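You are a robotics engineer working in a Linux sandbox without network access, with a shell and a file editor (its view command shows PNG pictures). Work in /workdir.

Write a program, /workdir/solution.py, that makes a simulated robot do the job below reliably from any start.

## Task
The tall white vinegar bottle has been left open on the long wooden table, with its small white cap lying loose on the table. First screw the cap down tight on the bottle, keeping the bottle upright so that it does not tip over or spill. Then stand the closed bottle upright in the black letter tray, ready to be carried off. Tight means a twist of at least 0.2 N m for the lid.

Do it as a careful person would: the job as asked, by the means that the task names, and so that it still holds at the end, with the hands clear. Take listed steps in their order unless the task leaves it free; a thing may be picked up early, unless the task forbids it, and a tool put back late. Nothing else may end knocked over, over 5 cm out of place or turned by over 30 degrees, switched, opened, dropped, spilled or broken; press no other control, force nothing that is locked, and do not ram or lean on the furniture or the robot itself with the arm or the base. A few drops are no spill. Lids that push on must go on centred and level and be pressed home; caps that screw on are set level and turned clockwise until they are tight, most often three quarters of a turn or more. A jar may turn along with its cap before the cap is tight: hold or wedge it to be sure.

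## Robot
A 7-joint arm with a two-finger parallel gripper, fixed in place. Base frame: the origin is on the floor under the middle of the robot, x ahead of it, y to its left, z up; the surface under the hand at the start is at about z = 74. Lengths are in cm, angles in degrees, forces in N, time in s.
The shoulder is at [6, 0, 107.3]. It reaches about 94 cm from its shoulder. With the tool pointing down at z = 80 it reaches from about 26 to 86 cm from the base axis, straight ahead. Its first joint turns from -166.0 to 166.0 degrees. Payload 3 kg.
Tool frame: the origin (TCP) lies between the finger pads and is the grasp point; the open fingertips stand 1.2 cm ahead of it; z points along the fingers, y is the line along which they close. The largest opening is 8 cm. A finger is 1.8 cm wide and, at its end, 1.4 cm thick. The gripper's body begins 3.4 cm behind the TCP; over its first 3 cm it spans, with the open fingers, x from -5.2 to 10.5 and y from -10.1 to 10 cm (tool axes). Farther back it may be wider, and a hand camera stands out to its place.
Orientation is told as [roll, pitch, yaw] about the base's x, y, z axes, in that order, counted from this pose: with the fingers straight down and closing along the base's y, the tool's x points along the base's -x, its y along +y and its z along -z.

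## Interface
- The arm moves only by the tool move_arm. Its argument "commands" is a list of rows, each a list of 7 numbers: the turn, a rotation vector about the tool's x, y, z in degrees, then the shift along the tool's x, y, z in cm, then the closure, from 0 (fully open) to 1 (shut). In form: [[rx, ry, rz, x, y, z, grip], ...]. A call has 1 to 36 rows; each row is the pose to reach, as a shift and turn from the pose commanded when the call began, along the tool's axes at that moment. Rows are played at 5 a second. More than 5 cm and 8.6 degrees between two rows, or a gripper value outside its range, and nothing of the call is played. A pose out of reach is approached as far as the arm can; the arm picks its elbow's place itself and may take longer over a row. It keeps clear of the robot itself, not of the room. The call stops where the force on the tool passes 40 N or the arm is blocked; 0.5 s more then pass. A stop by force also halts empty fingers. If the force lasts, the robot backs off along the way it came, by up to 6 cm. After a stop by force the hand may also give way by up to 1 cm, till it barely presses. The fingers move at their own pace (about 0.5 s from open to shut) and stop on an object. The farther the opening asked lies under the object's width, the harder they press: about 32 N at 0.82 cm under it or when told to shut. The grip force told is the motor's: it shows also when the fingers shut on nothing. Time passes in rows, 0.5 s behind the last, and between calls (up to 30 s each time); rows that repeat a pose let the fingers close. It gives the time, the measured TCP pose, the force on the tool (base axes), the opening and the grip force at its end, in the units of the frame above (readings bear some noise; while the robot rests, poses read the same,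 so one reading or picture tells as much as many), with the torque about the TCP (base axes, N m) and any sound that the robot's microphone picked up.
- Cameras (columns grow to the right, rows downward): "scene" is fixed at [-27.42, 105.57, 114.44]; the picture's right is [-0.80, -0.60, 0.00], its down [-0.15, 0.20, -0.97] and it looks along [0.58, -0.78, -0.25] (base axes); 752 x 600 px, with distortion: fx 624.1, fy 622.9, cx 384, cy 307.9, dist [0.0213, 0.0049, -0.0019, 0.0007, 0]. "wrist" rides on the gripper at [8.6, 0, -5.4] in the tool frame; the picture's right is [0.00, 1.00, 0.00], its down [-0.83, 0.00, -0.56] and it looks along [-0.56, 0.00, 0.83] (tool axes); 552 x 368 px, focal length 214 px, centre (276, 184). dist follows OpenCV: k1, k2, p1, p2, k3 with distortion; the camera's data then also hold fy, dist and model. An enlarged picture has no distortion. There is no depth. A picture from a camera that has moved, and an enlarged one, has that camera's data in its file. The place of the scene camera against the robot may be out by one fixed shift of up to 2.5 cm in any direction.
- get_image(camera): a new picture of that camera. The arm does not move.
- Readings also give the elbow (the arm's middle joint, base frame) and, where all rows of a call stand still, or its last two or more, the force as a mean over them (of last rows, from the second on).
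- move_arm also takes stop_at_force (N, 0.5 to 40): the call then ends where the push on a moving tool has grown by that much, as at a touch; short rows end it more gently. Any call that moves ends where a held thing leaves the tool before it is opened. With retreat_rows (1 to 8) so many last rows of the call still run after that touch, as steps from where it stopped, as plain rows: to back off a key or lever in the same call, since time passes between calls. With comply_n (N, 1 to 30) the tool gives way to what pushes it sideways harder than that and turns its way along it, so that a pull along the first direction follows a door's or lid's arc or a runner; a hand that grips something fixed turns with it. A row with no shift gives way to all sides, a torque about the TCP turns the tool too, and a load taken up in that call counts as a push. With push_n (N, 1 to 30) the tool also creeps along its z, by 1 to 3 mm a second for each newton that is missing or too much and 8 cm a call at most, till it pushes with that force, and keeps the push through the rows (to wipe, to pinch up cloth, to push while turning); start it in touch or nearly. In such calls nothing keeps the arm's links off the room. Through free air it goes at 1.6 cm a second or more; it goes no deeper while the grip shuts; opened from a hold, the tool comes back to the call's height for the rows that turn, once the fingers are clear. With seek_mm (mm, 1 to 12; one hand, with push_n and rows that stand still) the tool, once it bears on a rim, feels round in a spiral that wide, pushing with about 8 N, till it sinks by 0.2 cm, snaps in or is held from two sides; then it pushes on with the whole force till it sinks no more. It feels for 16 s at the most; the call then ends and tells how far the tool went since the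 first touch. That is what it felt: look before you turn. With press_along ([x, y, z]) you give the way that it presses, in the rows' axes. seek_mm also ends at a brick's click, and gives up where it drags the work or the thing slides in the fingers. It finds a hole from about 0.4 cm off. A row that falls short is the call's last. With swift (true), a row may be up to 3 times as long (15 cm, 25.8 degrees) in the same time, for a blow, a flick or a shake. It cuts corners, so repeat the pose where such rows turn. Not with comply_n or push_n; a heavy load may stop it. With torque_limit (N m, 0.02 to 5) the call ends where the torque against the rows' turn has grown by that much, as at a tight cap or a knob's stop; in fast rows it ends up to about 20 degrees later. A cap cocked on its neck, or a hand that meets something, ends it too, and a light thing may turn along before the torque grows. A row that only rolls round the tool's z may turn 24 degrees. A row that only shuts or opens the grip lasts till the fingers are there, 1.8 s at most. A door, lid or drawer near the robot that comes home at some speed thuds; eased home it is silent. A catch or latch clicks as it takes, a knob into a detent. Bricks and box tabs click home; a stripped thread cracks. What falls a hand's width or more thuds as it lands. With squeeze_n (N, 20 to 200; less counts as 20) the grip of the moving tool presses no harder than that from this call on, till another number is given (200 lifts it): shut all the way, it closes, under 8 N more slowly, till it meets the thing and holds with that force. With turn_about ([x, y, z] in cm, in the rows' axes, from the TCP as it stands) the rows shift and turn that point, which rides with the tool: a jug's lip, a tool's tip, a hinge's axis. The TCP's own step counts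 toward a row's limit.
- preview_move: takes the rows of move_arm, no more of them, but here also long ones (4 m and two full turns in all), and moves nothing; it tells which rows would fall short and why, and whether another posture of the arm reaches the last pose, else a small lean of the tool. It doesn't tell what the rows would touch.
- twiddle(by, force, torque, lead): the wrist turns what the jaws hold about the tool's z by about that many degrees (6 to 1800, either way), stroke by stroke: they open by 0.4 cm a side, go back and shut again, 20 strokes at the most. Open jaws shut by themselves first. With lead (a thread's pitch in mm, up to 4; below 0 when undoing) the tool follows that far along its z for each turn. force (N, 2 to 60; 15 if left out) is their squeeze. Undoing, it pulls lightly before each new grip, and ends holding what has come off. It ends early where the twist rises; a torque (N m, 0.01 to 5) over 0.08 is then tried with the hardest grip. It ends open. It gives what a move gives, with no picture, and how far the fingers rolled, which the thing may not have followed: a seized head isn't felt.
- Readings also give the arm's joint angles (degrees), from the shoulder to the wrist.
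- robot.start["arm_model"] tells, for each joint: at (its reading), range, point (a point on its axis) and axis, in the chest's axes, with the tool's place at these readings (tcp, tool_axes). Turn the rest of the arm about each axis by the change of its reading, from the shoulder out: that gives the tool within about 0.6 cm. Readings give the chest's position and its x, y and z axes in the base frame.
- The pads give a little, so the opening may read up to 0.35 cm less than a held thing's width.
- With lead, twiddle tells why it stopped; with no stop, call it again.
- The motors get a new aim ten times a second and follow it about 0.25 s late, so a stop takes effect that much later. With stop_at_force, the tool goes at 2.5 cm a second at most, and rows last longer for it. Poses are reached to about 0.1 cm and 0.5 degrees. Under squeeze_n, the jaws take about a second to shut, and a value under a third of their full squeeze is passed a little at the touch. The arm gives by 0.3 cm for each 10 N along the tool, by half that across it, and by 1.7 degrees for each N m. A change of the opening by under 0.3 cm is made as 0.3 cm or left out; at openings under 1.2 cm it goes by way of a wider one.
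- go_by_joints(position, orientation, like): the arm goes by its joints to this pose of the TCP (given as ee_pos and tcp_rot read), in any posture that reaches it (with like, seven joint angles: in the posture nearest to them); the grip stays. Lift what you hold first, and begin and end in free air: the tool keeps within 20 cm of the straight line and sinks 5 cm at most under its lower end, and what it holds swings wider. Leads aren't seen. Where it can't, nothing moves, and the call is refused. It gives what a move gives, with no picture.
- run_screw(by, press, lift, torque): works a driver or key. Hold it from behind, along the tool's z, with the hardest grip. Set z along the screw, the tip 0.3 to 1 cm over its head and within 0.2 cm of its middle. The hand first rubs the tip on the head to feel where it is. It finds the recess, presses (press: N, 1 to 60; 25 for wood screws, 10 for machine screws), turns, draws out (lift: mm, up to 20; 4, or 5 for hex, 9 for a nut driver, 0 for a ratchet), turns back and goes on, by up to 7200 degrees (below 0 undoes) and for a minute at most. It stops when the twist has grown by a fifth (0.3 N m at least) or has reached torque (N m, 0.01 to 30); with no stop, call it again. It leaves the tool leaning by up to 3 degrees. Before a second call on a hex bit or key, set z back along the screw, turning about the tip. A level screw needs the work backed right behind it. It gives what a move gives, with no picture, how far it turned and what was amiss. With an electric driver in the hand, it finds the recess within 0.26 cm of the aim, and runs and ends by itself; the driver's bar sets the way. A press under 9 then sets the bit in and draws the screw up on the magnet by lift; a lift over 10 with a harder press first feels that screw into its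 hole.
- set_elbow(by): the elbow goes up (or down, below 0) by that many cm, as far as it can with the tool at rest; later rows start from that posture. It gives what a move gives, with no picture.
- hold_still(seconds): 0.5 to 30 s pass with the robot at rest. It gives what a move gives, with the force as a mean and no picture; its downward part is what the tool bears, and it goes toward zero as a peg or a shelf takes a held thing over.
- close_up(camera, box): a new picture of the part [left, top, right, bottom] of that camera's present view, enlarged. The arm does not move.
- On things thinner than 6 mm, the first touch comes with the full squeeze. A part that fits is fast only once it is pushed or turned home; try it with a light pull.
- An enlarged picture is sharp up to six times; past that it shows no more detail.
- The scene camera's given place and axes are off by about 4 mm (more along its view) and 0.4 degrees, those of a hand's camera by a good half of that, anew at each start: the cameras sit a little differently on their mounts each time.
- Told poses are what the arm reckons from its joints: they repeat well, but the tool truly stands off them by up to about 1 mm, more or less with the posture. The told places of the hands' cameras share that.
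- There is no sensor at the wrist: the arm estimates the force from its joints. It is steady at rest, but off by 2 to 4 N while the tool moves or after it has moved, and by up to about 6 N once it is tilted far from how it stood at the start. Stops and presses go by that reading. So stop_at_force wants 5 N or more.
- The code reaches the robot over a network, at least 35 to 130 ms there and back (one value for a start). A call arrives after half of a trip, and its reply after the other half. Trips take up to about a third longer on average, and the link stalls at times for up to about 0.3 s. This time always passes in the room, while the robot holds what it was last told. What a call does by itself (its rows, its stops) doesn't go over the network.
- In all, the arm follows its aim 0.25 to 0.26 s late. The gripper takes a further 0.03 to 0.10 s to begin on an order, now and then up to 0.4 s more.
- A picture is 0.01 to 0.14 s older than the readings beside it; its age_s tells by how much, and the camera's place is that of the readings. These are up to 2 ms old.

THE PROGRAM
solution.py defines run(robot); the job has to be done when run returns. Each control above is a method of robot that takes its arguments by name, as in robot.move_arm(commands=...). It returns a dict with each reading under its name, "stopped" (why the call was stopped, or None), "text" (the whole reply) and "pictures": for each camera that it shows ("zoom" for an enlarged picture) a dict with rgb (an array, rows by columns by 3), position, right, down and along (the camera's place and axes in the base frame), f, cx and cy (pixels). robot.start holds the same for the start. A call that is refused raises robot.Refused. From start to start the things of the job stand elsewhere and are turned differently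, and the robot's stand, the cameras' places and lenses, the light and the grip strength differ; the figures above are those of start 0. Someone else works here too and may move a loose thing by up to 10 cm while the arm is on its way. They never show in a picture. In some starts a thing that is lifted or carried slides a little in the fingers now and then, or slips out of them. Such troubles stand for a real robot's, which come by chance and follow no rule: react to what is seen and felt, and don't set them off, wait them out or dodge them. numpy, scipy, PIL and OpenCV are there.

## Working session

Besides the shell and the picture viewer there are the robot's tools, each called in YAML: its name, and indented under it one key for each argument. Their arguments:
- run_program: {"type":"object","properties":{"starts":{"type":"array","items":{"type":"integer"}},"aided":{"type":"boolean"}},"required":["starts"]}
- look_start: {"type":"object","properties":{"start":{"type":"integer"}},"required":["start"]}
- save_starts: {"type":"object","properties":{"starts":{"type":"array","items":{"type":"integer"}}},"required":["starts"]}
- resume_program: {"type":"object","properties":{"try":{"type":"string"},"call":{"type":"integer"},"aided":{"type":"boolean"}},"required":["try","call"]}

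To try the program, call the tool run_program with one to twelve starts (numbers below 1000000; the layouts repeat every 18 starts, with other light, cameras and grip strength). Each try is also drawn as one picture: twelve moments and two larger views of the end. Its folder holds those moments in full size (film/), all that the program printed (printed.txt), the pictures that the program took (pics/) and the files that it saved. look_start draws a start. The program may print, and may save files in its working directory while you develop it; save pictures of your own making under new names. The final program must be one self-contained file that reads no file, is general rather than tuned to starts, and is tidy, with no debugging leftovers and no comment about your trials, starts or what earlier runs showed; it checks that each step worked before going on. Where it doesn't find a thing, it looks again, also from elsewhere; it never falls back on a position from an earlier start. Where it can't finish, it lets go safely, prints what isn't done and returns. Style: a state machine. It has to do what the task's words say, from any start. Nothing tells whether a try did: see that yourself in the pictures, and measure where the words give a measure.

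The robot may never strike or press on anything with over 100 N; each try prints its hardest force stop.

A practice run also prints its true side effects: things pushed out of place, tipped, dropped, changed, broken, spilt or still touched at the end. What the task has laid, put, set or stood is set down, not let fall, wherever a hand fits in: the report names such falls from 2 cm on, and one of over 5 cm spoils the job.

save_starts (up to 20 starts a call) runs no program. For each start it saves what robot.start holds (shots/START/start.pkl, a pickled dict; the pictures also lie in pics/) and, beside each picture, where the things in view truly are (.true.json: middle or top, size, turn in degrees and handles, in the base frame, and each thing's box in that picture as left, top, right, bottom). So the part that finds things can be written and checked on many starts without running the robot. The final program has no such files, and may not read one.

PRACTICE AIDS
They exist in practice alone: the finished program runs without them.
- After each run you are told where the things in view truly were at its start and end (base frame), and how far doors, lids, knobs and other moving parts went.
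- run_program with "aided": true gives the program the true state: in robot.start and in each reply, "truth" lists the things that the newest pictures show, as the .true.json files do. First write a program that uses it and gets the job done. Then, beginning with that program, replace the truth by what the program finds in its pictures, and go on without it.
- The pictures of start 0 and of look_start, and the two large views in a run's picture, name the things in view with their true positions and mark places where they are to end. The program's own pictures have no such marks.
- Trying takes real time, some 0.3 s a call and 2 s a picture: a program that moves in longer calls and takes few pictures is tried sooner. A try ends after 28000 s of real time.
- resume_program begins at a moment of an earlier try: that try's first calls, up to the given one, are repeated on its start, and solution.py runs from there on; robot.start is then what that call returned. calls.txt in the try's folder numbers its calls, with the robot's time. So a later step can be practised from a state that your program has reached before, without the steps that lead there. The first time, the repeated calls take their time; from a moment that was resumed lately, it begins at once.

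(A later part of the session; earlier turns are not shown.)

run_program:
  starts: [1,5,14,16,4,10,13,17]
  aided: true

```text
start 1: the program ran to its end; ended at 443 s after 267 calls; force stops 0; side effects: none; picture: runs/027_start1/film.png
truly, at the start (base frame, cm): white vinegar bottle middle [29.5, 35.9, 86.6], turned 109.0 degrees; outgoing tray middle [17.6, 74.9, 77.0], turned -45.0 degrees
truly, at the end (base frame, cm): white vinegar bottle middle [17.7, 74.6, 87.0], turned -6.0 degrees; outgoing tray middle [17.6, 74.9, 77.0], turned -45.0 degrees; lid middle [17.7, 74.6, 99.2], turned 157.0 degrees
make_room find_cap pick_cap find_cap pick_cap make_room find_cap make_room find_cap pick_cap turn_cap find_cap pick_cap seat_cap recover find_cap CAP PUT [0.27]

start 5: the program ran to its end; ended at 295 s after 165 calls; force stops 0; side effects: none; picture: runs/027_start5/film.png
truly, at the start (base frame, cm): white vinegar bottle middle [48.2, 6.4, 86.6], turned 57.0 degrees; outgoing tray middle [22.6, 65.7, 77.0], turned -45.0 degrees
truly, at the end (base frame, cm): white vinegar bottle middle [22.6, 65.5, 87.0], turned 22.0 degrees; outgoing tray middle [22.6, 65.7, 77.0], turned -45.0 degrees; lid middle [22.6, 65.5, 99.2], turned 173.0 degrees
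make_room find_cap pick_cap find_cap CAP PUT [0.26]

start 14: the program ran to its end; ended at 284 s after 164 calls; force stops 0; side effects: none; picture: runs/027_start14/film.png
truly, at the start (base frame, cm): white vinegar bottle middle [36.9, 26.9, 86.6], turned -80.0 degrees; outgoing tray middle [18.2, 68.4, 77.0], turned -45.0 degrees
truly, at the end (base frame, cm): white vinegar bottle middle [18.4, 68.5, 87.0], turned -146.0 degrees; outgoing tray middle [18.2, 68.4, 77.0], turned -45.0 degrees; lid middle [18.4, 68.5, 99.2], turned 167.0 degrees
make_room find_cap pick_cap find_cap CAP PUT [0.32]

start 16: the program ran to its end; ended at 449 s after 263 calls; force stops 0; side effects: none; picture: runs/027_start16/film.png
truly, at the start (base frame, cm): white vinegar bottle middle [24.7, 34.3, 86.6], turned 29.0 degrees; outgoing tray middle [19.0, 76.2, 77.0], turned -45.0 degrees; lid middle [46.7, 28.3, 74.8], turned -45.0 degrees
truly, at the end (base frame, cm): white vinegar bottle middle [19.0, 76.1, 87.0], turned -57.0 degrees; outgoing tray middle [19.0, 76.2, 77.0], turned -45.0 degrees; lid middle [19.0, 76.1, 99.2], turned -11.0 degrees
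pick_cap recover find_cap pick_cap make_room find_cap pick_cap turn_cap find_cap pick_cap seat_cap recover find_cap pick_cap turn_cap find_cap CAP PUT [0.28]

start 4: the program ran to its end; ended at 388 s after 233 calls; force stops 0; side effects: none; picture: runs/027_start4/film.png
truly, at the start (base frame, cm): white vinegar bottle middle [31.5, 21.7, 86.6], turned 135.0 degrees; outgoing tray middle [32.5, 77.8, 77.0], turned -36.0 degrees
truly, at the end (base frame, cm): white vinegar bottle middle [31.9, 76.0, 87.0], turned 44.0 degrees; outgoing tray middle [32.5, 77.8, 77.0], turned -36.0 degrees; lid middle [31.9, 76.0, 99.2], turned 174.0 degrees
truly, parts that move: label printer print button slides from 0 (shut) to 2 (open) mm: -0 at the start, -0 to -0 on the way, -0 at the end; label printer power button slides from 0 (shut) to 2 (open) mm: -0 at the start, -0 to -0 on the way, -0 at the end; label printer lid turns from 0 (shut) to 100 (open) degrees: -0 at the start, -0 to -0 on the way, -0 at the end
make_room find_cap pick_cap find_cap pick_cap make_room find_cap pick_cap turn_cap find_cap CAP PUT [0.29]

start 10: the program ran to its end; ended at 507 s after 306 calls; force stops 0; side effects: tray out tipped; tray out on the floor; tray out was pushed out of place; picture: runs/027_start10/film.png
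truly, at the start (base frame, cm): white vinegar bottle middle [43.3, 19.6, 86.6], turned 166.0 degrees; outgoing tray middle [25.4, 75.6, 77.0], turned -45.0 degrees
truly, at the end (base frame, cm): white vinegar bottle middle [25.3, 74.9, 86.6], turned 88.0 degrees; outgoing tray middle [40.9, 101.7, 16.1], turned -105.0 degrees
Stopping: cannot see the tray.
Not done: the bottle is not known to stand in the tray.
make_room find_cap pick_cap find_cap pick_cap make_room find_cap pick_cap turn_cap find_cap CAP PUT PUT let_go [0.33]

start 13: the program ran to its end; ended at 456 s after 277 calls; force stops 0; side effects: none; picture: runs/027_start13/film.png
truly, at the start (base frame, cm): white vinegar bottle middle [17.0, 37.8, 86.6], turned -177.0 degrees; outgoing tray middle [17.7, 75.0, 77.0], turned -45.0 degrees; lid middle [43.1, 24.7, 74.8], turned -45.0 degrees
truly, at the end (base frame, cm): white vinegar bottle middle [18.4, 75.0, 87.0], turned 83.0 degrees; outgoing tray middle [17.7, 75.0, 77.0], turned -45.0 degrees; lid middle [18.4, 75.0, 99.2], turned -48.0 degrees
pick_cap find_cap pick_cap make_room find_cap pick_cap turn_cap find_cap pick_cap seat_cap recover find_cap CAP PUT [0.25]

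start 17: the program ran to its end; ended at 293 s after 176 calls; force stops 0; side effects: none; picture: runs/027_start17/film.png
truly, at the start (base frame, cm): white vinegar bottle middle [36.9, 26.0, 86.6], turned -91.0 degrees; outgoing tray middle [18.9, 69.2, 77.0], turned -45.0 degrees; lid middle [46.7, 21.2, 74.8], turned -45.0 degrees; letter middle [33.8, 49.4, 74.1], turned -48.0 degrees
truly, at the end (base frame, cm): white vinegar bottle middle [19.0, 69.1, 87.0], turned -168.0 degrees; outgoing tray middle [18.9, 69.2, 77.0], turned -45.0 degrees; lid middle [19.0, 69.1, 99.2], turned 150.0 degrees
make_room find_cap pick_cap find_cap CAP PUT PUT [0.23]
```

```bash
cd /workdir/dev; sed -n '/STATE lift_bottle/,$p' ../runs/027_start10/log.txt | cut -c1-200 | sed -n '9,62p'
```

```text
  223 t=379.1 n=3  p=[68.44, 12.25, 98.65] r=[0.0, -20.0, 11.3] F=[1.5, 1.1, -0.6] Mz=-0.08 o=6.47 g=0.0 q7=-28.8 
  224 t=380.4 n=3  p=[68.44, 12.25, 98.65] r=[0.0, -20.0, 11.4] F=[1.3, 1.1, -0.7] Mz=-0.09 o=3.55 g=24.0 q7=-28.7 
  225 t=382.4 n=7  p=[68.48, 12.29, 100.69] r=[0.0, -19.9, 11.4] F=[1.2, -0.1, -8.4] Mz=0.07 o=3.55 g=23.8 q7=-26.5 
  226 t=383.6 n=3  p=[68.49, 12.28, 100.72] r=[0.0, -20.0, 11.4] F=[0.9, 0.3, -9.1] Mz=0.12 o=3.55 g=23.8 q7=-26.5 
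  HELP lift_weighs True
  227 get_image  B[68.6, 12.3, 88.7] y26 t0 L[68.6, 12.3, 100.9] y97 t0 T[25.4, 75.6, 77.0] y-45 t0 rel 71
  HELP carries_well True slide -0.05
  END lift_bottle -> carry bottle [68.43 12.29] cap [42.44 20.03] tray [25.47 75.47 44.35] table 74.11
STATE carry
  HELP way_to_tray [(array([23.56, 44.52]), 2.0, 68.47006046508739), (array([13.22, 55.11]), 2.0, np.float64(134.34785014513133)), (array([13.22, 55.11]), 3.2, np.float64(134.34785014513133)), (array(
  228 t=396.2 n=29 {'stop_at_force': 6} p=[46.02, 28.43, 100.57] r=[-0.1, -19.8, 39.6] F=[1.8, 0.5, -8.3] Mz=-0.01 o=3.55 g=23.9 q7=-38.9 
  229 t=400.6 n=29 {'stop_at_force': 6} p=[38.9, 33.44, 100.65] r=[0.0, -19.9, 49.4] F=[1.0, 0.8, -9.4] Mz=0.0 o=3.55 g=24.1 q7=-41.9 
  230 get_image  B[39.0, 33.5, 88.6] y63 t0 L[39.0, 33.5, 100.9] y135 t0 T[25.4, 75.6, 77.0] y-45 t0 rel 72
  HELP carries_well True slide 0.00
  231 t=402.0 n=35 {'stop_at_force': 6} p=[38.68, 33.63, 100.62] r=[0.0, -19.9, 49.9] F=[1.3, 0.7, -9.2] Mz=0.11 o=3.55 g=24.2 q7=-42.2 
  232 get_image  B[38.8, 33.7, 88.6] y64 t0 L[38.8, 33.7, 100.8] y135 t0 T[25.4, 75.6, 77.0] y-45 t0 rel 71
  HELP carries_well True slide 0.00
  233 t=403.5 n=35 {'stop_at_force': 6} p=[38.6, 33.68, 100.67] r=[0.0, -19.9, 49.9] F=[1.9, 0.8, -8.9] Mz=0.08 o=3.55 g=24.5 q7=-42.0 
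  234 get_image  B[38.7, 33.8, 88.7] y64 t0 L[38.7, 33.8, 100.9] y135 t0 T[25.4, 75.6, 77.0] y-45 t0 rel 71
  HELP carries_well True slide 0.00
  235 t=404.9 n=36 {'stop_at_force': 6} p=[38.57, 33.89, 100.62] r=[0.0, -19.8, 50.4] F=[1.7, 1.8, -9.8] Mz=0.08 o=3.55 g=24.0 q7=-42.3 
  236 get_image  B[38.6, 34.0, 88.6] y64 t0 L[38.7, 34.0, 100.8] y136 t0 T[25.4, 75.6, 77.0] y-45 t0 rel 72
  HELP carries_well True slide 0.00
  237 t=406.7 n=36 {'stop_at_force': 6} p=[38.1, 34.6, 100.67] r=[0.2, -20.0, 52.5] F=[1.5, 0.9, -8.7] Mz=0.02 o=3.55 g=23.8 q7=-44.6 stopped in row 5: the arm was blocked (arm near the robot's body);
  238 get_image  B[38.2, 34.7, 88.6] y66 t0 L[38.2, 34.7, 100.8] y138 t0 T[25.4, 75.6, 77.0] y-45 t0 rel 72
  HELP carries_well True slide 0.05
  239 t=408.1 n=35 {'stop_at_force': 6} p=[38.09, 34.6, 100.65] r=[0.2, -20.0, 52.5] F=[1.8, 0.9, -8.7] Mz=0.02 o=3.55 g=23.6 q7=-44.6 
  240 get_image  B[38.2, 34.7, 88.6] y66 t0 L[38.2, 34.7, 100.8] y138 t0 T[25.4, 75.6, 77.0] y-45 t0 rel 72
  HELP carries_well True slide 0.05
  241 t=409.2 n=23 {'stop_at_force': 6} p=[38.09, 34.6, 100.65] r=[0.2, -20.0, 52.5] F=[1.6, 0.8, -8.6] Mz=0.05 o=3.55 g=23.4 q7=-44.6 stopped in row 2: the arm was blocked (arm near the robot's body)
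  242 get_image  B[38.2, 34.7, 88.6] y66 t0 L[38.2, 34.7, 100.8] y138 t0 T[25.4, 75.6, 77.0] y-45 t0 rel 72
  HELP carries_well True slide 0.05
  243 t=410.3 n=23 {'stop_at_force': 6} p=[38.09, 34.6, 100.65] r=[0.2, -20.0, 52.5] F=[1.6, 1.0, -8.8] Mz=0.01 o=3.55 g=23.5 q7=-44.6 stopped in row 2: the arm was blocked (arm near the robot's body)
  244 get_image  B[38.2, 34.7, 88.6] y66 t0 L[38.2, 34.7, 100.8] y138 t0 T[25.4, 75.6, 77.0] y-45 t0 rel 72
  HELP carries_well True slide 0.05
  245 t=411.4 n=23 {'stop_at_force': 6} p=[38.12, 34.6, 100.65] r=[0.2, -20.0, 52.5] F=[0.6, 0.8, -9.0] Mz=0.02 o=3.55 g=23.6 q7=-44.7 stopped in row 2: the arm was blocked (arm near the robot's body)
  246 get_image  B[38.2, 34.7, 88.7] y66 t0 L[38.2, 34.7, 100.9] y138 t0 T[25.4, 75.6, 77.0] y-45 t0 rel 72
  HELP carries_well True slide 0.05
  END carry -> set_down bottle [68.43 12.29] cap [42.44 20.03] tray [25.47 75.47 44.35] table 74.11
STATE set_down
  247 t=413.9 n=13 {'stop_at_force': 6} p=[38.12, 34.61, 98.97] r=[0.2, -20.0, 52.5] F=[1.0, -0.8, -9.5] Mz=-0.04 o=3.55 g=24.0 q7=-46.3 stopped in row 9: the arm was blocked (arm near the robot's bod
  248 t=415.3 n=7 {'stop_at_force': 6} p=[38.07, 34.61, 98.68] r=[0.2, -20.0, 52.5] F=[1.6, -0.3, -7.6] Mz=-0.02 o=3.55 g=23.9 q7=-46.6 stopped in row 4: the force on the tool changed by as much as wa
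  249 t=416.4 n=6 {'stop_at_force': 6} p=[38.08, 34.64, 98.69] r=[0.2, -19.9, 52.5] F=[0.7, -0.5, -6.5] Mz=0.08 o=3.55 g=23.8 q7=-46.3 stopped in row 3: the force on the tool changed by as much as was
  250 t=417.8 n=3  p=[38.09, 34.64, 98.69] r=[0.2, -20.1, 52.5] F=[0.7, 0.0, -1.5] Mz=0.05 o=6.55 g=0.1 q7=-46.5 
  251 t=419.8 n=12 {'stop_at_force': 7} p=[38.1, 34.61, 100.32] r=[0.2, -20.1, 52.5] F=[2.4, 0.3, -2.6] Mz=0.11 o=6.55 g=0.0 q7=-44.8 
  END set_down -> review bottle [38.08 34.64] cap [42.44 20.03] tray [25.47 75.47 44.35] table 74.11
STATE review
  252 t=420.6 n=3  p=[38.1, 34.59, 100.45] r=[0.2, -20.1, 52.5] F=[1.8, 0.3, -2.8] Mz=0.12 o=6.55 g=0.1 q7=-44.8 
  253 t=421.4 n=11  p=[38.12, 34.59, 100.57] r=[0.2, -20.1, 52.5] F=[1.7, 0.4, -2.4] Mz=0.1 o=6.55 g=0.1 q7=-44.7 
  254 get_image  B[38.1, 34.7, 86.6] y66 t0 L[38.1, 34.7, 98.8] y137 t0 T[25.4, 75.6, 77.0] y-45 t0 rel 71
  HELP overlook {'bottle', 'tray'}
  END review -> lift_bottle bottle [38.02 34.49] cap [42.44 20.03] tray [25.47 75.2  45.95] table 74.11
STATE lift_bottle
  255 t=423.2 n=3  p=[38.12, 34.59, 100.56] r=[0.2, -20.1, 52.5] F=[1.8, 0.2, -2.3] Mz=0.11 o=6.55 g=0.1 q7=-44.7 
```

View /workdir/runs/027_start10/film.png

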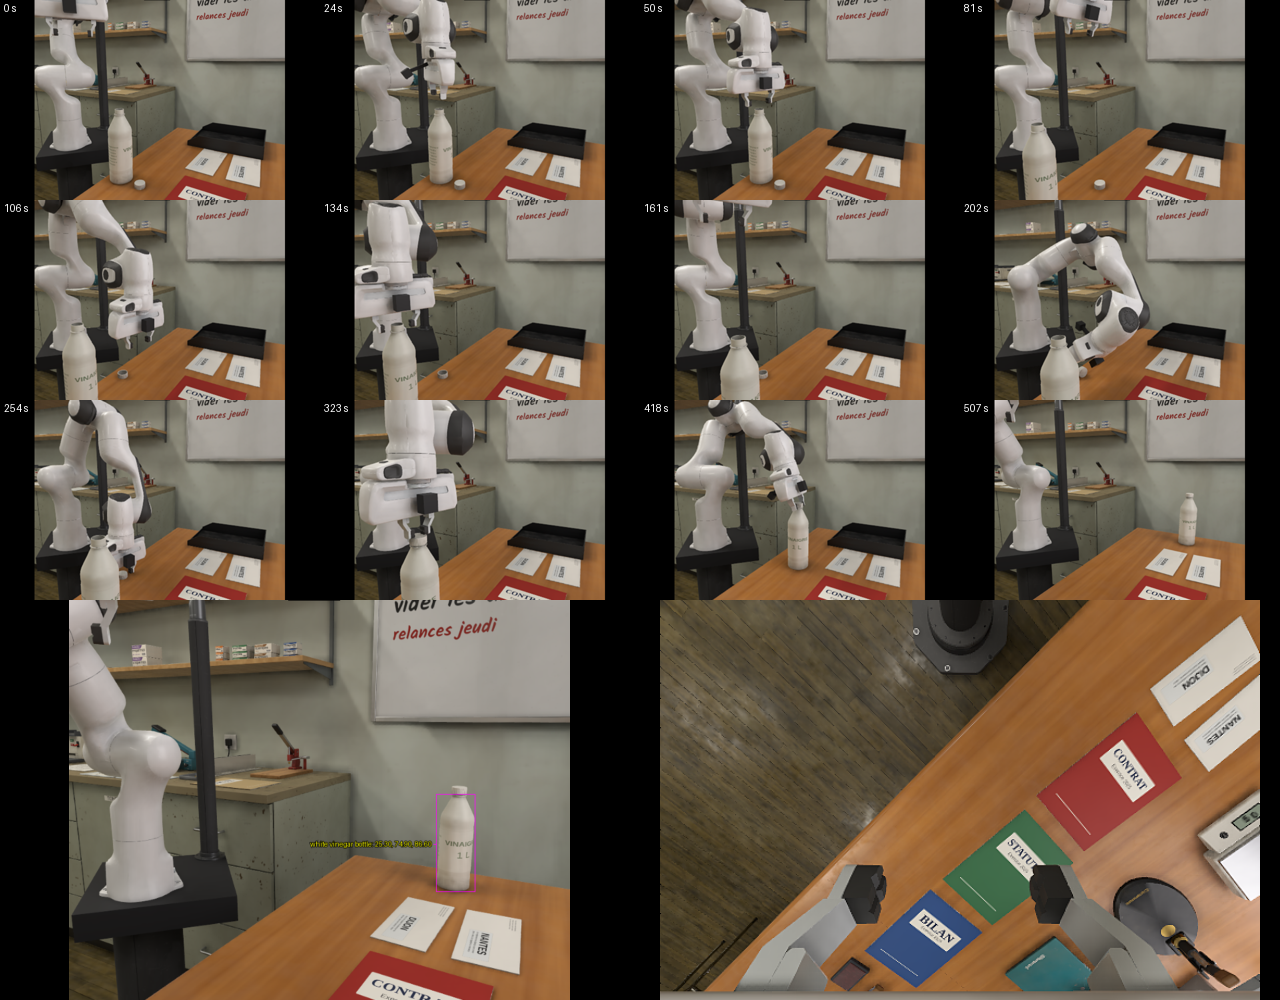

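```bash
cd /workdir/dev && wc -l see.py act.py harness.py && cat act.py
```

```text
  366 see.py
  647 act.py
   67 harness.py
 1080 total


# ---------------------------------------------------------------- moving

class Unfinished(Exception):
    """The job cannot go on; the message says why."""


class Slipped(Exception):
    """What the fingers held has left them."""


class Hand:
    """The arm, its gripper and its camera."""

    def __init__(self, robot):
        self.robot = robot
        self.closure = 0.0
        self.held_width = self.lost_width = None
        self.mount = np.zeros(6)
        self.note(robot.start)
        picture = robot.start['pictures']['wrist']
        self.camera_offset = self.axes.T @ (picture['position'] - self.position)
        self.camera_axes = self.axes.T @ np.column_stack([picture[name] for name in ('right', 'down', 'along')])
        self.focal = picture['f']
        self.frame = np.array(picture['rgb'].shape[1::-1])

    def note(self, reply):
        self.position = np.array(reply['ee_pos'], float)
        self.axes = Rotation.from_euler('xyz', reply['tcp_rot'], degrees=True).as_matrix() @ FINGERS_DOWN
        self.force = np.array(reply['force'], float)
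        self.twist = reply['moment'][2]
        self.opening = reply['opening']
        self.stopped = reply.get('stopped')

    @property
    def yaw(self):
        """The hand's yaw, counted within the range that the wrist can roll through."""
        lowest = bearing(self.position) - 135
        return (np.degrees(np.arctan2(-self.axes[0, 1], self.axes[1, 1])) - lowest) % 360 + lowest

    @property
    def lean(self):
        return np.degrees(np.arctan2(-self.axes[:2, 2] @ heading(self.yaw), -self.axes[2, 2]))

    @property
    def camera(self):
        return self.position + self.axes @ self.camera_offset, self.axes @ self.camera_axes

    def play(self, rows, **options):
        self.note(self.robot.move_arm(commands=[[*map(float, row), self.closure] for row in rows], **options))
        if self.held_width and self.opening < self.held_width - 0.4:
            self.held_width, self.lost_width = None, self.held_width
            raise Slipped

    def go(self, position, yaw=None, lean=0.0, pace=4.0, arc=False, **options):
        """Ease to a pose, in a straight line or in an arc round the robot. True if it wasn't stopped."""
        def spread(point):
            return [bearing(point), reach(point), point[2]] if arc else point

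        start = np.array([*spread(self.position), self.yaw, self.lean])
        end = np.array([*spread(position), self.yaw if yaw is None else yaw, lean])

        def pose(share):
            a, b, z, turn, tilt = start + share * (end - start)
            return at_height(SHOULDER + b * heading(a) if arc else (a, b), z), tool_axes(turn, tilt)

        fastest = np.linalg.norm(np.diff([pose(share)[0] for share in np.linspace(0, 1, 21)], axis=0), axis=1).max()
        count = 1.5 * max(20 * fastest / pace, np.linalg.norm(end[3:] - start[3:]) / 7.5, 1)
        legs = int(np.ceil(count / 35))
        shares = np.linspace(0, 1, int(np.ceil(count / legs)) + 1)[1:]
        for leg in range(legs):
            rows = []
            for share in [*(shares ** 2 * (3 - 2 * shares)), 1]:
                point, axes = pose((leg + share) / legs)
                turn = Rotation.from_matrix(self.axes.T @ axes).as_rotvec(degrees=True)
                rows.append([*turn, *(self.axes.T @ (point - self.position))])
            self.play(rows, **options)
            if self.stopped:
                return False
        return True

    def settle(self, position, yaw=None, lean=0.0):
        """Go to a pose close by and correct what is left over."""
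        yaw = self.yaw if yaw is None else yaw
        for _ in range(4):
            self.go(position, yaw, lean, pace=1.0)
            if np.linalg.norm((self.position - position) * (1, 1, 0.3)) < 0.05:
                break

    def shift(self, by, pace=0.3, **options):
        """Move the commanded pose by a short step in the base frame. True if it wasn't stopped."""
        count = int(np.clip(np.ceil(np.linalg.norm(by) / pace), 1, 36))
        self.play([[0, 0, 0, *(self.axes.T @ by * k / count)] for k in range(1, count + 1)], **options)
        return not self.stopped

    def roll(self, angle, pace, **options):
        """Turn clockwise about the fingers' direction. True if it wasn't stopped."""
        count = int(np.ceil(abs(angle) / pace))
        self.play([[0, 0, angle * k / count, 0, 0, 0] for k in range(1, count + 1)], **options)
        return not self.stopped

    def stay(self, rows=3, **options):
        self.play([np.zeros(6)] * rows, **options)

    def raise_elbow(self):
        self.note(self.robot.set_elbow(by=20))

    def touch_down(self, lowest, pace=0.25):
        """Sink gently until something bears the hand or what it holds. False if nothing does above that height."""
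        for _ in range(4):
            before = self.position[2]
            if self.shift((lowest - before) * UP, pace, stop_at_force=6):
                return False
            if before - self.position[2] < 0.15:
                break
        return True

    def open_to(self, width):
        self.held_width = None
        self.closure = 1 - width / FULL_OPENING
        self.stay()

    def grip(self, width):
        """Shut the fingers; True if they hold something of that width."""
        self.open_to(0.0)
        if -0.35 < self.opening - width < 0.1:
            self.held_width = width
        return self.held_width is not None

    def look(self):
        view = View(self.robot.get_image(camera='wrist')['pictures']['wrist'], self.camera, self.mount)
        view.hide_fingers(self.position, self.axes, self.opening)
        return view

    def look_closely(self, point, half):
        """An enlarged view of what lies within half of a point."""
        position, axes = remount(self.camera, self.mount)
        local = (point - position) @ axes
        size = np.minimum(np.array([1.5, 1.0]) * max(self.focal * half / local[2], 31), self.frame / 2)
        middle = np.clip(self.frame / 2 + self.focal * local[:2] / local[2], size, self.frame - size)
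        box = [int(edge) for edge in (*(middle - size), *(middle + size))]
        return View(self.robot.close_up(camera='wrist', box=box)['pictures']['zoom'], self.camera, self.mount)


# ---------------------------------------------------------------- the job

class Job:
    """The state machine: each state is a method that returns the name of the next one.

    A state that is entered again comes at the bottle with the hand turned a little, to see it from another side.
    """

    VISITS = 20
    RETRY_TURNS = (0, 15, 30)
    WIDE = 6.5
    GRIP_DEPTH = 1.1
    MOST_SLIDE = 0.6
    LOW = 2.0
    PRESS = 34.0
    TIGHT = 0.2
    LEAST_WEIGHT = 4.0
    EASY_REACH = 80.0
    NEAREST_SWING = 38.0

    def __init__(self, robot):
        self.hand = Hand(robot)
        self.table = TABLE_Z
        self.bottle = self.cap = self.tray = None
        self.calibrated = self.upturned = self.capped = self.tight = self.placed = False
        self.cap_in_hand = np.zeros(3)
        self.hold_height = 0.0
        self.retry_turn = 0
        self.views = []

    def run(self):
        state, visits = 'survey', {}
        try:
            while state != 'done':
                visits[state] = visits.get(state, 0) + 1
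                if visits[state] > self.VISITS:
                    raise Unfinished(f'the step {state} keeps failing')
                self.retry_turn = self.RETRY_TURNS[(visits[state] - 1) % len(self.RETRY_TURNS)]
                try:
                    state = getattr(self, state)()
                except Slipped:
                    state = 'recover'
        except (Unfinished, self.hand.robot.Refused) as trouble:
            print(f'Stopping: {trouble}.')
            self.let_go()
        if not self.tight:
            print('Not done: the cap is not known to be screwed down tight.')
        if not self.placed:
            print('Not done: the bottle is not known to stand in the tray.')

    # ---- where things are

    @property
    def rim(self):
        return self.table + BOTTLE_HEIGHT

    @property
    def top(self):
        """The height of the closed bottle's top, where it now stands."""
        return self.table + CAPPED_HEIGHT + (TRAY_FLOOR if self.outside_tray(self.bottle) < 0 else 0)

    @property
    def tray_axes(self):
        """The tray's level axes: across it, and from its front to its back."""
        return heading([self.tray[2] + 90, self.tray[2]])

    def outside_tray(self, places):
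        """How far places lie outside the tray's walls (below 0: inside)."""
        return (np.abs((places - self.tray[:2]) @ self.tray_axes.T) - TRAY_HALF).max(-1)

    def crowds_cap(self, places):
        """Would a bottle at these places be in the way of the hand or wrist when it fetches the cap?"""
        outward = heading(bearing(self.cap))
        berth = 23 if self.upturned else 17
        return distance_to_segment(places, self.cap + 5 * outward, self.cap - 14 * outward) < berth

    def free_spot(self):
        """The nearest bare spot for the bottle that is clear of the cap, the tray and the table's edge."""
        step = 0.5
        grid = square_grid(self.bottle, 45, step)
        distance = np.linalg.norm(grid - self.bottle, axis=-1)
        bare = is_bare_wood(self.views, at_height(grid, self.table)) | (distance < BOTTLE_RADIUS + 1.5)
        room = ndimage.distance_transform_edt(ndimage.median_filter(bare, 5)) * step
        crowded = ndimage.binary_dilation(self.crowds_cap(grid), iterations=3)
        berth = min(7.5, np.linalg.norm(self.bottle - self.cap) - 0.1)
        for needed in (7.5, 6.0):
            fits = (room > needed) & ~crowded & (reach(grid) > 32) & (reach(grid) < 66) & (self.outside_tray(grid) > 7)
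            for spot in grid[fits][np.argsort(distance[fits])]:
                if distance_to_segment(self.cap, self.bottle, spot) > berth:
                    return spot
        raise Unfinished('the bottle is in the way of the cap and there is no room for it elsewhere')

    def spot_in_tray(self):
        """Where to stand the bottle: near the tray's middle, as far as the arm reaches, and clear of its walls."""
        places = square_grid((0, 0), 11, 0.5).reshape(-1, 2) @ self.tray_axes + self.tray[:2]
        places = places[self.outside_tray(places) < -BOTTLE_RADIUS - 2.5]
        cost = np.linalg.norm(places - self.tray[:2], axis=1) + 10 * np.maximum(reach(places) - self.EASY_REACH, 0)
        return places[cost.argmin()]

    def way_to_tray(self):
        """The legs (place, clearance, yaw) of the bottle's way: low, but for a step over the tray's front or wall.

        Over the front, the fingers close along the way, so that a bottle that slips onto the lip cannot tip off it.
        """
        here, spot = self.bottle, self.spot_in_tray()
        last = (spot, self.LOW, bearing(spot))
        if self.outside_tray(here) < 0:
            return [last]
        berth = BOTTLE_RADIUS + 2
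        across = (here - self.tray[:2]) @ self.tray_axes[0]
        corner, gate, inside = (self.tray[:2] + (np.clip(across, -side, side), depth - TRAY_HALF[1]) @ self.tray_axes
                                for side, depth in ((TRAY_HALF[0] + 8, -berth), (6, -berth), (6, berth)))
        gaps = self.outside_tray(np.linspace(here, corner, 30))
        if gaps.min() < min(gaps[0], berth - 1) - 0.2 or reach([corner, gate, inside]).max() > self.EASY_REACH:
            return [(place, TRAY_WALL + 1.3, bearing(place)) for place in (here, spot)]
        yaw = bearing(gate) + (self.tray[2] - bearing(gate)) % 180 - 90
        step = [(gate, self.LOW), (gate, TRAY_LIP + 0.8), (inside, TRAY_LIP + 0.8), (inside, self.LOW)]
        return [(corner, self.LOW, bearing(corner)), *((*leg, yaw) for leg in step), last]

    # ---- looking

    def rise(self, height):
        """Lift the hand straight up. Down by the table it is set upright first, or the arm would fold up."""
        hand = self.hand
        if hand.position[2] < self.table + 15 and abs(hand.lean) > 5:
            hand.go(hand.position + UP)
            hand.raise_elbow()
        if hand.position[2] < height - 1:
            hand.go(at_height(hand.position, height), lean=hand.lean)

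    def travel(self, position, yaw, lean=0.0):
        """Go somewhere above the bottle's height, rising first."""
        self.rise(self.rim + 6)
        if not self.hand.go(position, yaw, lean, arc=True):
            raise Unfinished(f'the arm was stopped on its way ({self.hand.stopped})')

    def overlook(self, direction, distance):
        """Look down on the table from high up, note where the things are and tell which were seen."""
        hand, seen = self.hand, set()

        def note(name, found, enough):
            place, score = found
            if score > enough and reach(place) > 22:
                setattr(self, name, place)
                seen.add(name)

        self.travel(at_height(SHOULDER + distance * heading(direction), self.table + 50), direction, 20)
        if not hand.held_width and hand.opening < self.WIDE - 0.5:
            hand.open_to(self.WIDE)
        view = hand.look()
        self.views.append(view)
        note('bottle', spot_bottle(view, hand.position, 55, self.table, self.capped), 0.78)
        if not (self.capped or hand.held_width):
            note('cap', spot_cap(view, hand.position, 55, self.table), 0.78)
        if 'bottle' in seen:
            view.hide_bottle(at_height(self.bottle, self.table))
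        note('tray', spot_tray(view, hand.position, 60, self.table), 0.75)
        return seen

    def search(self, *names):
        """Look where these things last were, then from place to place, until all have been seen."""
        seen = set()
        for name in names:
            last = getattr(self, name)
            middle = bearing(self.hand.position if last is None else last)
            stands = [] if last is None else [(middle, np.clip(reach(last) - 8, 34, 60))]
            stands += [(middle + turn, distance) for turn in (0, 25, -25, 50, -50, 75, -75) for distance in (40, 56)]
            for direction, distance in stands:
                if name not in seen and -45 < direction < 105:
                    seen |= self.overlook(direction, distance)
            if name not in seen:
                raise Unfinished(f'cannot see the {name}')

    def sight_mouth(self, guess):
        view = self.hand.look_closely(guess, 3.7)
        return view, find_mouth(view, guess, 1.5)

    def hover_over_mouth(self, turn):
        """Bring the hand over the open bottle and measure where its mouth is. False if it isn't there."""
        for height in (12, 6.5):
            self.travel(at_height(self.bottle, self.rim + height), bearing(self.bottle) + turn + self.retry_turn)
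            _, found = self.sight_mouth(at_height(self.bottle, self.rim))
            if found is None:
                return False
            self.bottle = found[0][:2]
        return True

    def hover_over_top(self, turn, lean=0.0):
        """Bring the hand over the closed bottle and measure where its cap is. False if it isn't there."""
        top = at_height(self.bottle, self.top)
        self.travel(top + 6 * UP, bearing(top) + turn + self.retry_turn, lean)
        place, score = find_top(self.hand.look_closely(top, 4), top, 1.8)
        if score > 0.45:
            self.bottle = place
        return score > 0.45

    def carries_well(self):
        """Note how low the closed bottle hangs. False if it has slid or sat down, or if the tray has been moved."""
        hand = self.hand
        view = hand.look()
        expected = hand.position - (CAPPED_HEIGHT - self.GRIP_DEPTH) * UP
        foot = at_height(expected, find_held_foot(view, expected))
        self.hold_height = hand.position[2] - foot[2]
        view.hide_bottle(foot)
        return (hand.force[2] < -self.LEAST_WEIGHT and expected[2] - foot[2] < self.MOST_SLIDE
                and not tray_has_moved(view, self.tray, self.table))

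    # ---- handling

    def take(self, position, width, lean=0.0):
        """Come down on a thing from above and grip it. False, with the hand clear again, if it isn't held."""
        hand = self.hand
        if hand.go(position + 2.8 * UP, lean=lean):
            hand.settle(position, lean=lean)
            if not hand.stopped and hand.grip(width):
                return True
        self.release()
        return False

    def release(self):
        """Open the fingers and rise off what they held."""
        self.hand.open_to(self.WIDE)
        self.hand.shift(3.5 * UP, stop_at_force=7)

    def swing_cap(self, height, lean):
        """Grip the cap, whose middle is that high, leaning far one way; set it down leaning the other way."""
        hand, yaw = self.hand, bearing(self.cap)
        in_hand, far = np.array([-0.3, 0.0, 0.9]), 50
        grip = at_height(self.cap, self.table + height) - tool_axes(yaw, far) @ in_hand
        if not (hand.go(grip + 5 * UP, yaw, far) and self.take(grip, 2 * CAP_RADIUS, far)):
            return False
        self.cap = SHOULDER + max(reach(self.cap), self.NEAREST_SWING) * heading(yaw)
        hand.shift(2 * UP)
        hand.go(at_height(self.cap, self.table + 3.5) - tool_axes(yaw, lean) @ in_hand, yaw, lean)
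        hand.touch_down(self.table + 1, pace=0.1)
        hand.open_to(2 * CAP_RADIUS + 0.7)
        self.release()
        return True

    def lift_weighs(self, height):
        """Lift what the fingers hold; does the bottle's weight come with it?"""
        hand = self.hand
        before = hand.force[2]
        hand.shift(height * UP)
        hand.stay()
        return min(before, 1.0) - hand.force[2] > self.LEAST_WEIGHT

    def cap_is_fast(self):
        """Try the held cap with a light pull. One that has not caught the thread is left lifted off."""
        level = self.hand.position[2]
        return self.lift_weighs(1.5) and self.hand.touch_down(level - 1)

    def feel_twist(self):
        """Turn clockwise and average the noisy twist over a number of short strokes; 0 if the turn is stopped."""
        twists = []
        for angle in [45] + 12 * [7]:
            if not self.hand.roll(angle, 5):
                return 0.0
            twists.append(self.hand.twist)
        return np.mean(twists[1:])

    def move_bottle(self, place, clearance, yaw, **options):
        """Carry the held bottle to a place, with its foot that high over the table. True if it wasn't stopped."""
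        goal = at_height(place, self.table + clearance + self.hold_height)
        return self.hand.go(goal, yaw, self.hand.lean, pace=1.5, **options)

    def carry_to(self, place, clearance, yaw):
        """Carry the closed bottle there with care, looking at it after each stop. False if anything is amiss."""
        for _ in range(3):
            arrived = self.move_bottle(place, clearance, yaw, stop_at_force=6)
            if not self.carries_well():
                return False
            if arrived:
                return True
        return False

    def stand_bottle(self):
        """Lower the held bottle until it stands, and let go of it."""
        hand = self.hand
        if not hand.touch_down(self.rim - 2):
            raise Unfinished('nothing bears the bottle where it was to stand')
        self.bottle = hand.position[:2]
        self.release()

    def let_go(self):
        """Put down whatever the fingers hold and lift the hand clear."""
        hand = self.hand
        try:
            if hand.held_width == 2 * CAP_RADIUS and not self.capped:
                self.put_cap_back()
            elif hand.held_width:
                self.stand_bottle()
            self.rise(self.rim + 12)
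        except (Unfinished, Slipped, hand.robot.Refused):
            print('Not done: the hand could not be emptied and lifted clear.')

    # ---- states

    def survey(self):
        self.search('bottle', 'cap', 'tray')
        return 'measure'

    def find_bottle(self):
        """The open bottle is not where it was: look for it and carry on."""
        self.search('bottle')
        if self.hand.held_width:
            return 'seat_cap'
        return 'find_cap' if self.calibrated else 'measure'

    def measure(self):
        """Look at the mouth from five sides to learn how the camera sits on the hand."""
        mouth, sightings = at_height(self.bottle, self.rim), []
        self.calibrated = False
        for height, turn, lean in ((11, 0, 0), (5.5, 0, 0), (5.5, 75, 0), (6.7, 75, -25), (5.5, 150, 0)):
            self.travel(mouth + height * UP, bearing(mouth) + turn + self.retry_turn, lean)
            view, found = self.sight_mouth(mouth)
            if found is None:
                return 'find_bottle'
            sightings.append((view, found[1]))
        fit = calibrate(sightings, mouth)
        if fit is None:
            return 'find_bottle'
        self.hand.mount, mouth = fit
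        self.bottle, self.table, self.calibrated = mouth[:2], mouth[2] - BOTTLE_HEIGHT, True
        return 'find_cap'

    def find_cap(self):
        self.views.clear()
        self.search('cap', 'bottle')
        return 'make_room' if self.crowds_cap(self.bottle) else 'pick_cap'

    def make_room(self):
        """Set the open bottle aside, by its neck, to where the arm can get at the cap."""
        hand = self.hand
        self.overlook(bearing(self.bottle) + 15, np.clip(reach(self.bottle) + 4, 34, 60))
        spot = self.free_spot()
        hand.open_to(self.WIDE)
        if self.hover_over_mouth(0) and self.take(at_height(self.bottle, self.rim - 0.15), 2 * NECK_RADIUS):
            self.hold_height = hand.position[2] - self.table
            if self.lift_weighs(1.3):
                self.move_bottle(spot, 1.3, bearing(spot), stop_at_force=6)
            self.stand_bottle()
        return 'find_cap'

    def pick_cap(self):
        """Close in on the cap, looking again at each stage, and pick it up."""
        hand = self.hand
        yaw = bearing(self.cap)
        top = self.table + CAP_HEIGHT
        hand.open_to(self.WIDE)
        self.travel(at_height(self.cap + 6.5 * heading(yaw), self.rim + 7), yaw)
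        for height, slack in ((self.rim + 7, 12), (top + 15, 2), (top + 6.5, 1)):
            if not hand.go(at_height(self.cap + 6.5 * heading(yaw), height), yaw):
                return 'find_cap'
            view = hand.look_closely(at_height(self.cap, top), slack + 2.5)
            place, score = spot_cap(view, self.cap, slack, self.table)
            if score < 0.7 or np.linalg.norm(place - self.cap) > 2:
                return 'find_cap'
            self.cap = place
        self.cap, _, _ = trace_circle(view, view.pale, self.cap, top, CAP_RADIUS, 0.3)
        face, rim, _ = cap_paleness(view, self.cap, self.table)
        self.upturned = face < 0.75 * rim
        if self.upturned:
            return 'make_room' if self.crowds_cap(self.bottle) else 'turn_cap'
        if not self.take(at_height(self.cap, top - 0.22), 2 * CAP_RADIUS):
            return 'find_cap'
        self.cap_in_hand = hand.axes.T @ (at_height(self.cap, top) - hand.position) * (1, 0, 1)
        hand.go(hand.position + 4 * UP, pace=2)
        return 'seat_cap'

    def turn_cap(self):
        """The cap lies open side up: stand it on its edge with one swing, and lay it over with a second."""
        if self.swing_cap(CAP_HEIGHT / 2, -35):
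            view = self.hand.look_closely(at_height(self.cap, self.table), 5)
            if spot_cap(view, self.cap, 3, self.table)[1] < 0.7:
                self.swing_cap(CAP_RADIUS, -25)
        self.upturned = False
        return 'find_cap'

    def seat_cap(self):
        """Set the cap level on the neck, where it sinks below the rim.

        If it doesn't clearly sink, the rim's height is felt beside the middle and places nearby are tried.
        """
        hand = self.hand
        if not self.hover_over_mouth(160):
            return 'find_bottle'
        yaw = hand.yaw
        on_rim = at_height(self.bottle, self.rim + CAP_HEIGHT) - tool_axes(yaw) @ self.cap_in_hand
        beside = 0.6 * heading(yaw + 90)
        nearby = [*(0.11 * heading(np.arange(0, 360, 60))), *(0.2 * heading(np.arange(30, 360, 60)))]
        sunk, clear = on_rim[2] - 0.6, on_rim[2] + 1.5
        for aside in [(0, 0), beside, (0, 0), *nearby]:
            hand.settle(at_height(on_rim[:2] + aside, clear), yaw)
            if not hand.touch_down(on_rim[2] - 2.5):
                return 'find_bottle'
            if aside is beside:
                sunk, clear = hand.position[2] - 0.5, hand.position[2] + 0.3
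            elif hand.position[2] < sunk:
                return 'run_down'
            hand.shift((clear - hand.position[2]) * UP)
        return 'put_cap_back'

    def put_cap_back(self):
        """Lay the cap where it was, to begin afresh."""
        hand = self.hand
        self.travel(at_height(self.cap, self.rim + 7), bearing(self.cap))
        if not (hand.go(at_height(self.cap, self.table + 4.5)) and hand.touch_down(self.table)):
            raise Unfinished('the cap cannot be put back')
        self.release()
        return 'measure'

    def run_down(self):
        """Turn the cap down its thread, as far as it runs freely."""
        hand = self.hand
        hand.stay(3, push_n=8)
        level = hand.position[2]
        for _ in range(2):
            hand.roll(130, 8, push_n=8)
        hand.stay(6, push_n=1)
        self.bottle = hand.position[:2]
        if level - hand.position[2] < 0.15 and not self.cap_is_fast():
            return 'seat_cap'
        self.capped = True
        self.release()
        return 'tighten'

    def tighten(self):
        """The bottle would turn along with its cap, so the fingertips press it onto the table while they turn."""
        hand = self.hand
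        hand.open_to(2.3)
        if not self.hover_over_top(100):
            return 'review'
        hand.settle(at_height(self.bottle, self.top + FINGERTIP + 0.6))
        if not hand.touch_down(self.top + FINGERTIP - 0.8):
            return 'review'
        give = at_height(-0.008 * heading(bearing(self.bottle)), -0.036)
        load = 0.0
        for _ in range(3):
            step = self.PRESS - hand.force[2]
            load += step
            hand.shift(step * give, pace=0.2)
        yaw = hand.yaw
        twist = self.feel_twist()
        hand.shift(-load * give)
        hand.shift(1.5 * UP)
        hand.go(hand.position, yaw)
        self.tight = twist - self.feel_twist() >= self.TIGHT
        return 'review' if self.tight else 'tighten'

    def review(self):
        """Look where the closed bottle and the tray stand, and choose what is left to do."""
        self.search('bottle', 'tray')
        self.placed = self.outside_tray(self.bottle) < -BOTTLE_RADIUS - 1
        if not self.tight:
            return 'tighten'
        return 'done' if self.placed and np.linalg.norm(self.bottle - self.spot_in_tray()) < 4 else 'lift_bottle'

    def lift_bottle(self):
        """Lift the bottle by its cap, with the hand leaning so that it reaches far into the tray."""
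        lean = -np.clip(20 + 3 * (reach(self.spot_in_tray()) - self.EASY_REACH), 20, 33)
        if not (self.hover_over_top(0, lean)
                and self.take(at_height(self.bottle, self.top - self.GRIP_DEPTH), 2 * CAP_RADIUS, lean)):
            return 'review'
        self.tight = self.lift_weighs(self.LOW)
        return 'carry' if self.tight and self.carries_well() else 'set_down'

    def carry(self):
        """Carry the bottle into the tray. If anything is amiss, stand it down early, but not on the tray's edge."""
        hand = self.hand
        for place, clearance, yaw in self.way_to_tray():
            if self.carry_to(place, clearance, yaw):
                continue
            if abs(self.outside_tray(hand.position[:2])) > BOTTLE_RADIUS + 0.5:
                break
            self.move_bottle(hand.position, clearance, yaw)
            self.move_bottle(place, clearance, yaw)
        return 'set_down'

    def set_down(self):
        self.stand_bottle()
        return 'review'

    def recover(self):
        """Something has slipped out of the fingers: get clear, then look where it is."""
        place = self.hand.position[:2]
        self.release()
        if self.capped:
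            self.bottle = place
            return 'review'
        over_neck = np.linalg.norm(place - self.bottle) < CAP_RADIUS
        return 'regrip_cap' if over_neck and self.hand.lost_width == 2 * CAP_RADIUS else 'find_cap'

    def regrip_cap(self):
        """Where the cap has fallen onto the neck and hides the mouth, take hold of it there."""
        if self.hover_over_mouth(160) or not self.take(at_height(self.bottle, self.top), 2 * CAP_RADIUS):
            return 'find_cap'
        return 'run_down' if self.cap_is_fast() else 'seat_cap'


def run(robot):
    Job(robot).run()
```

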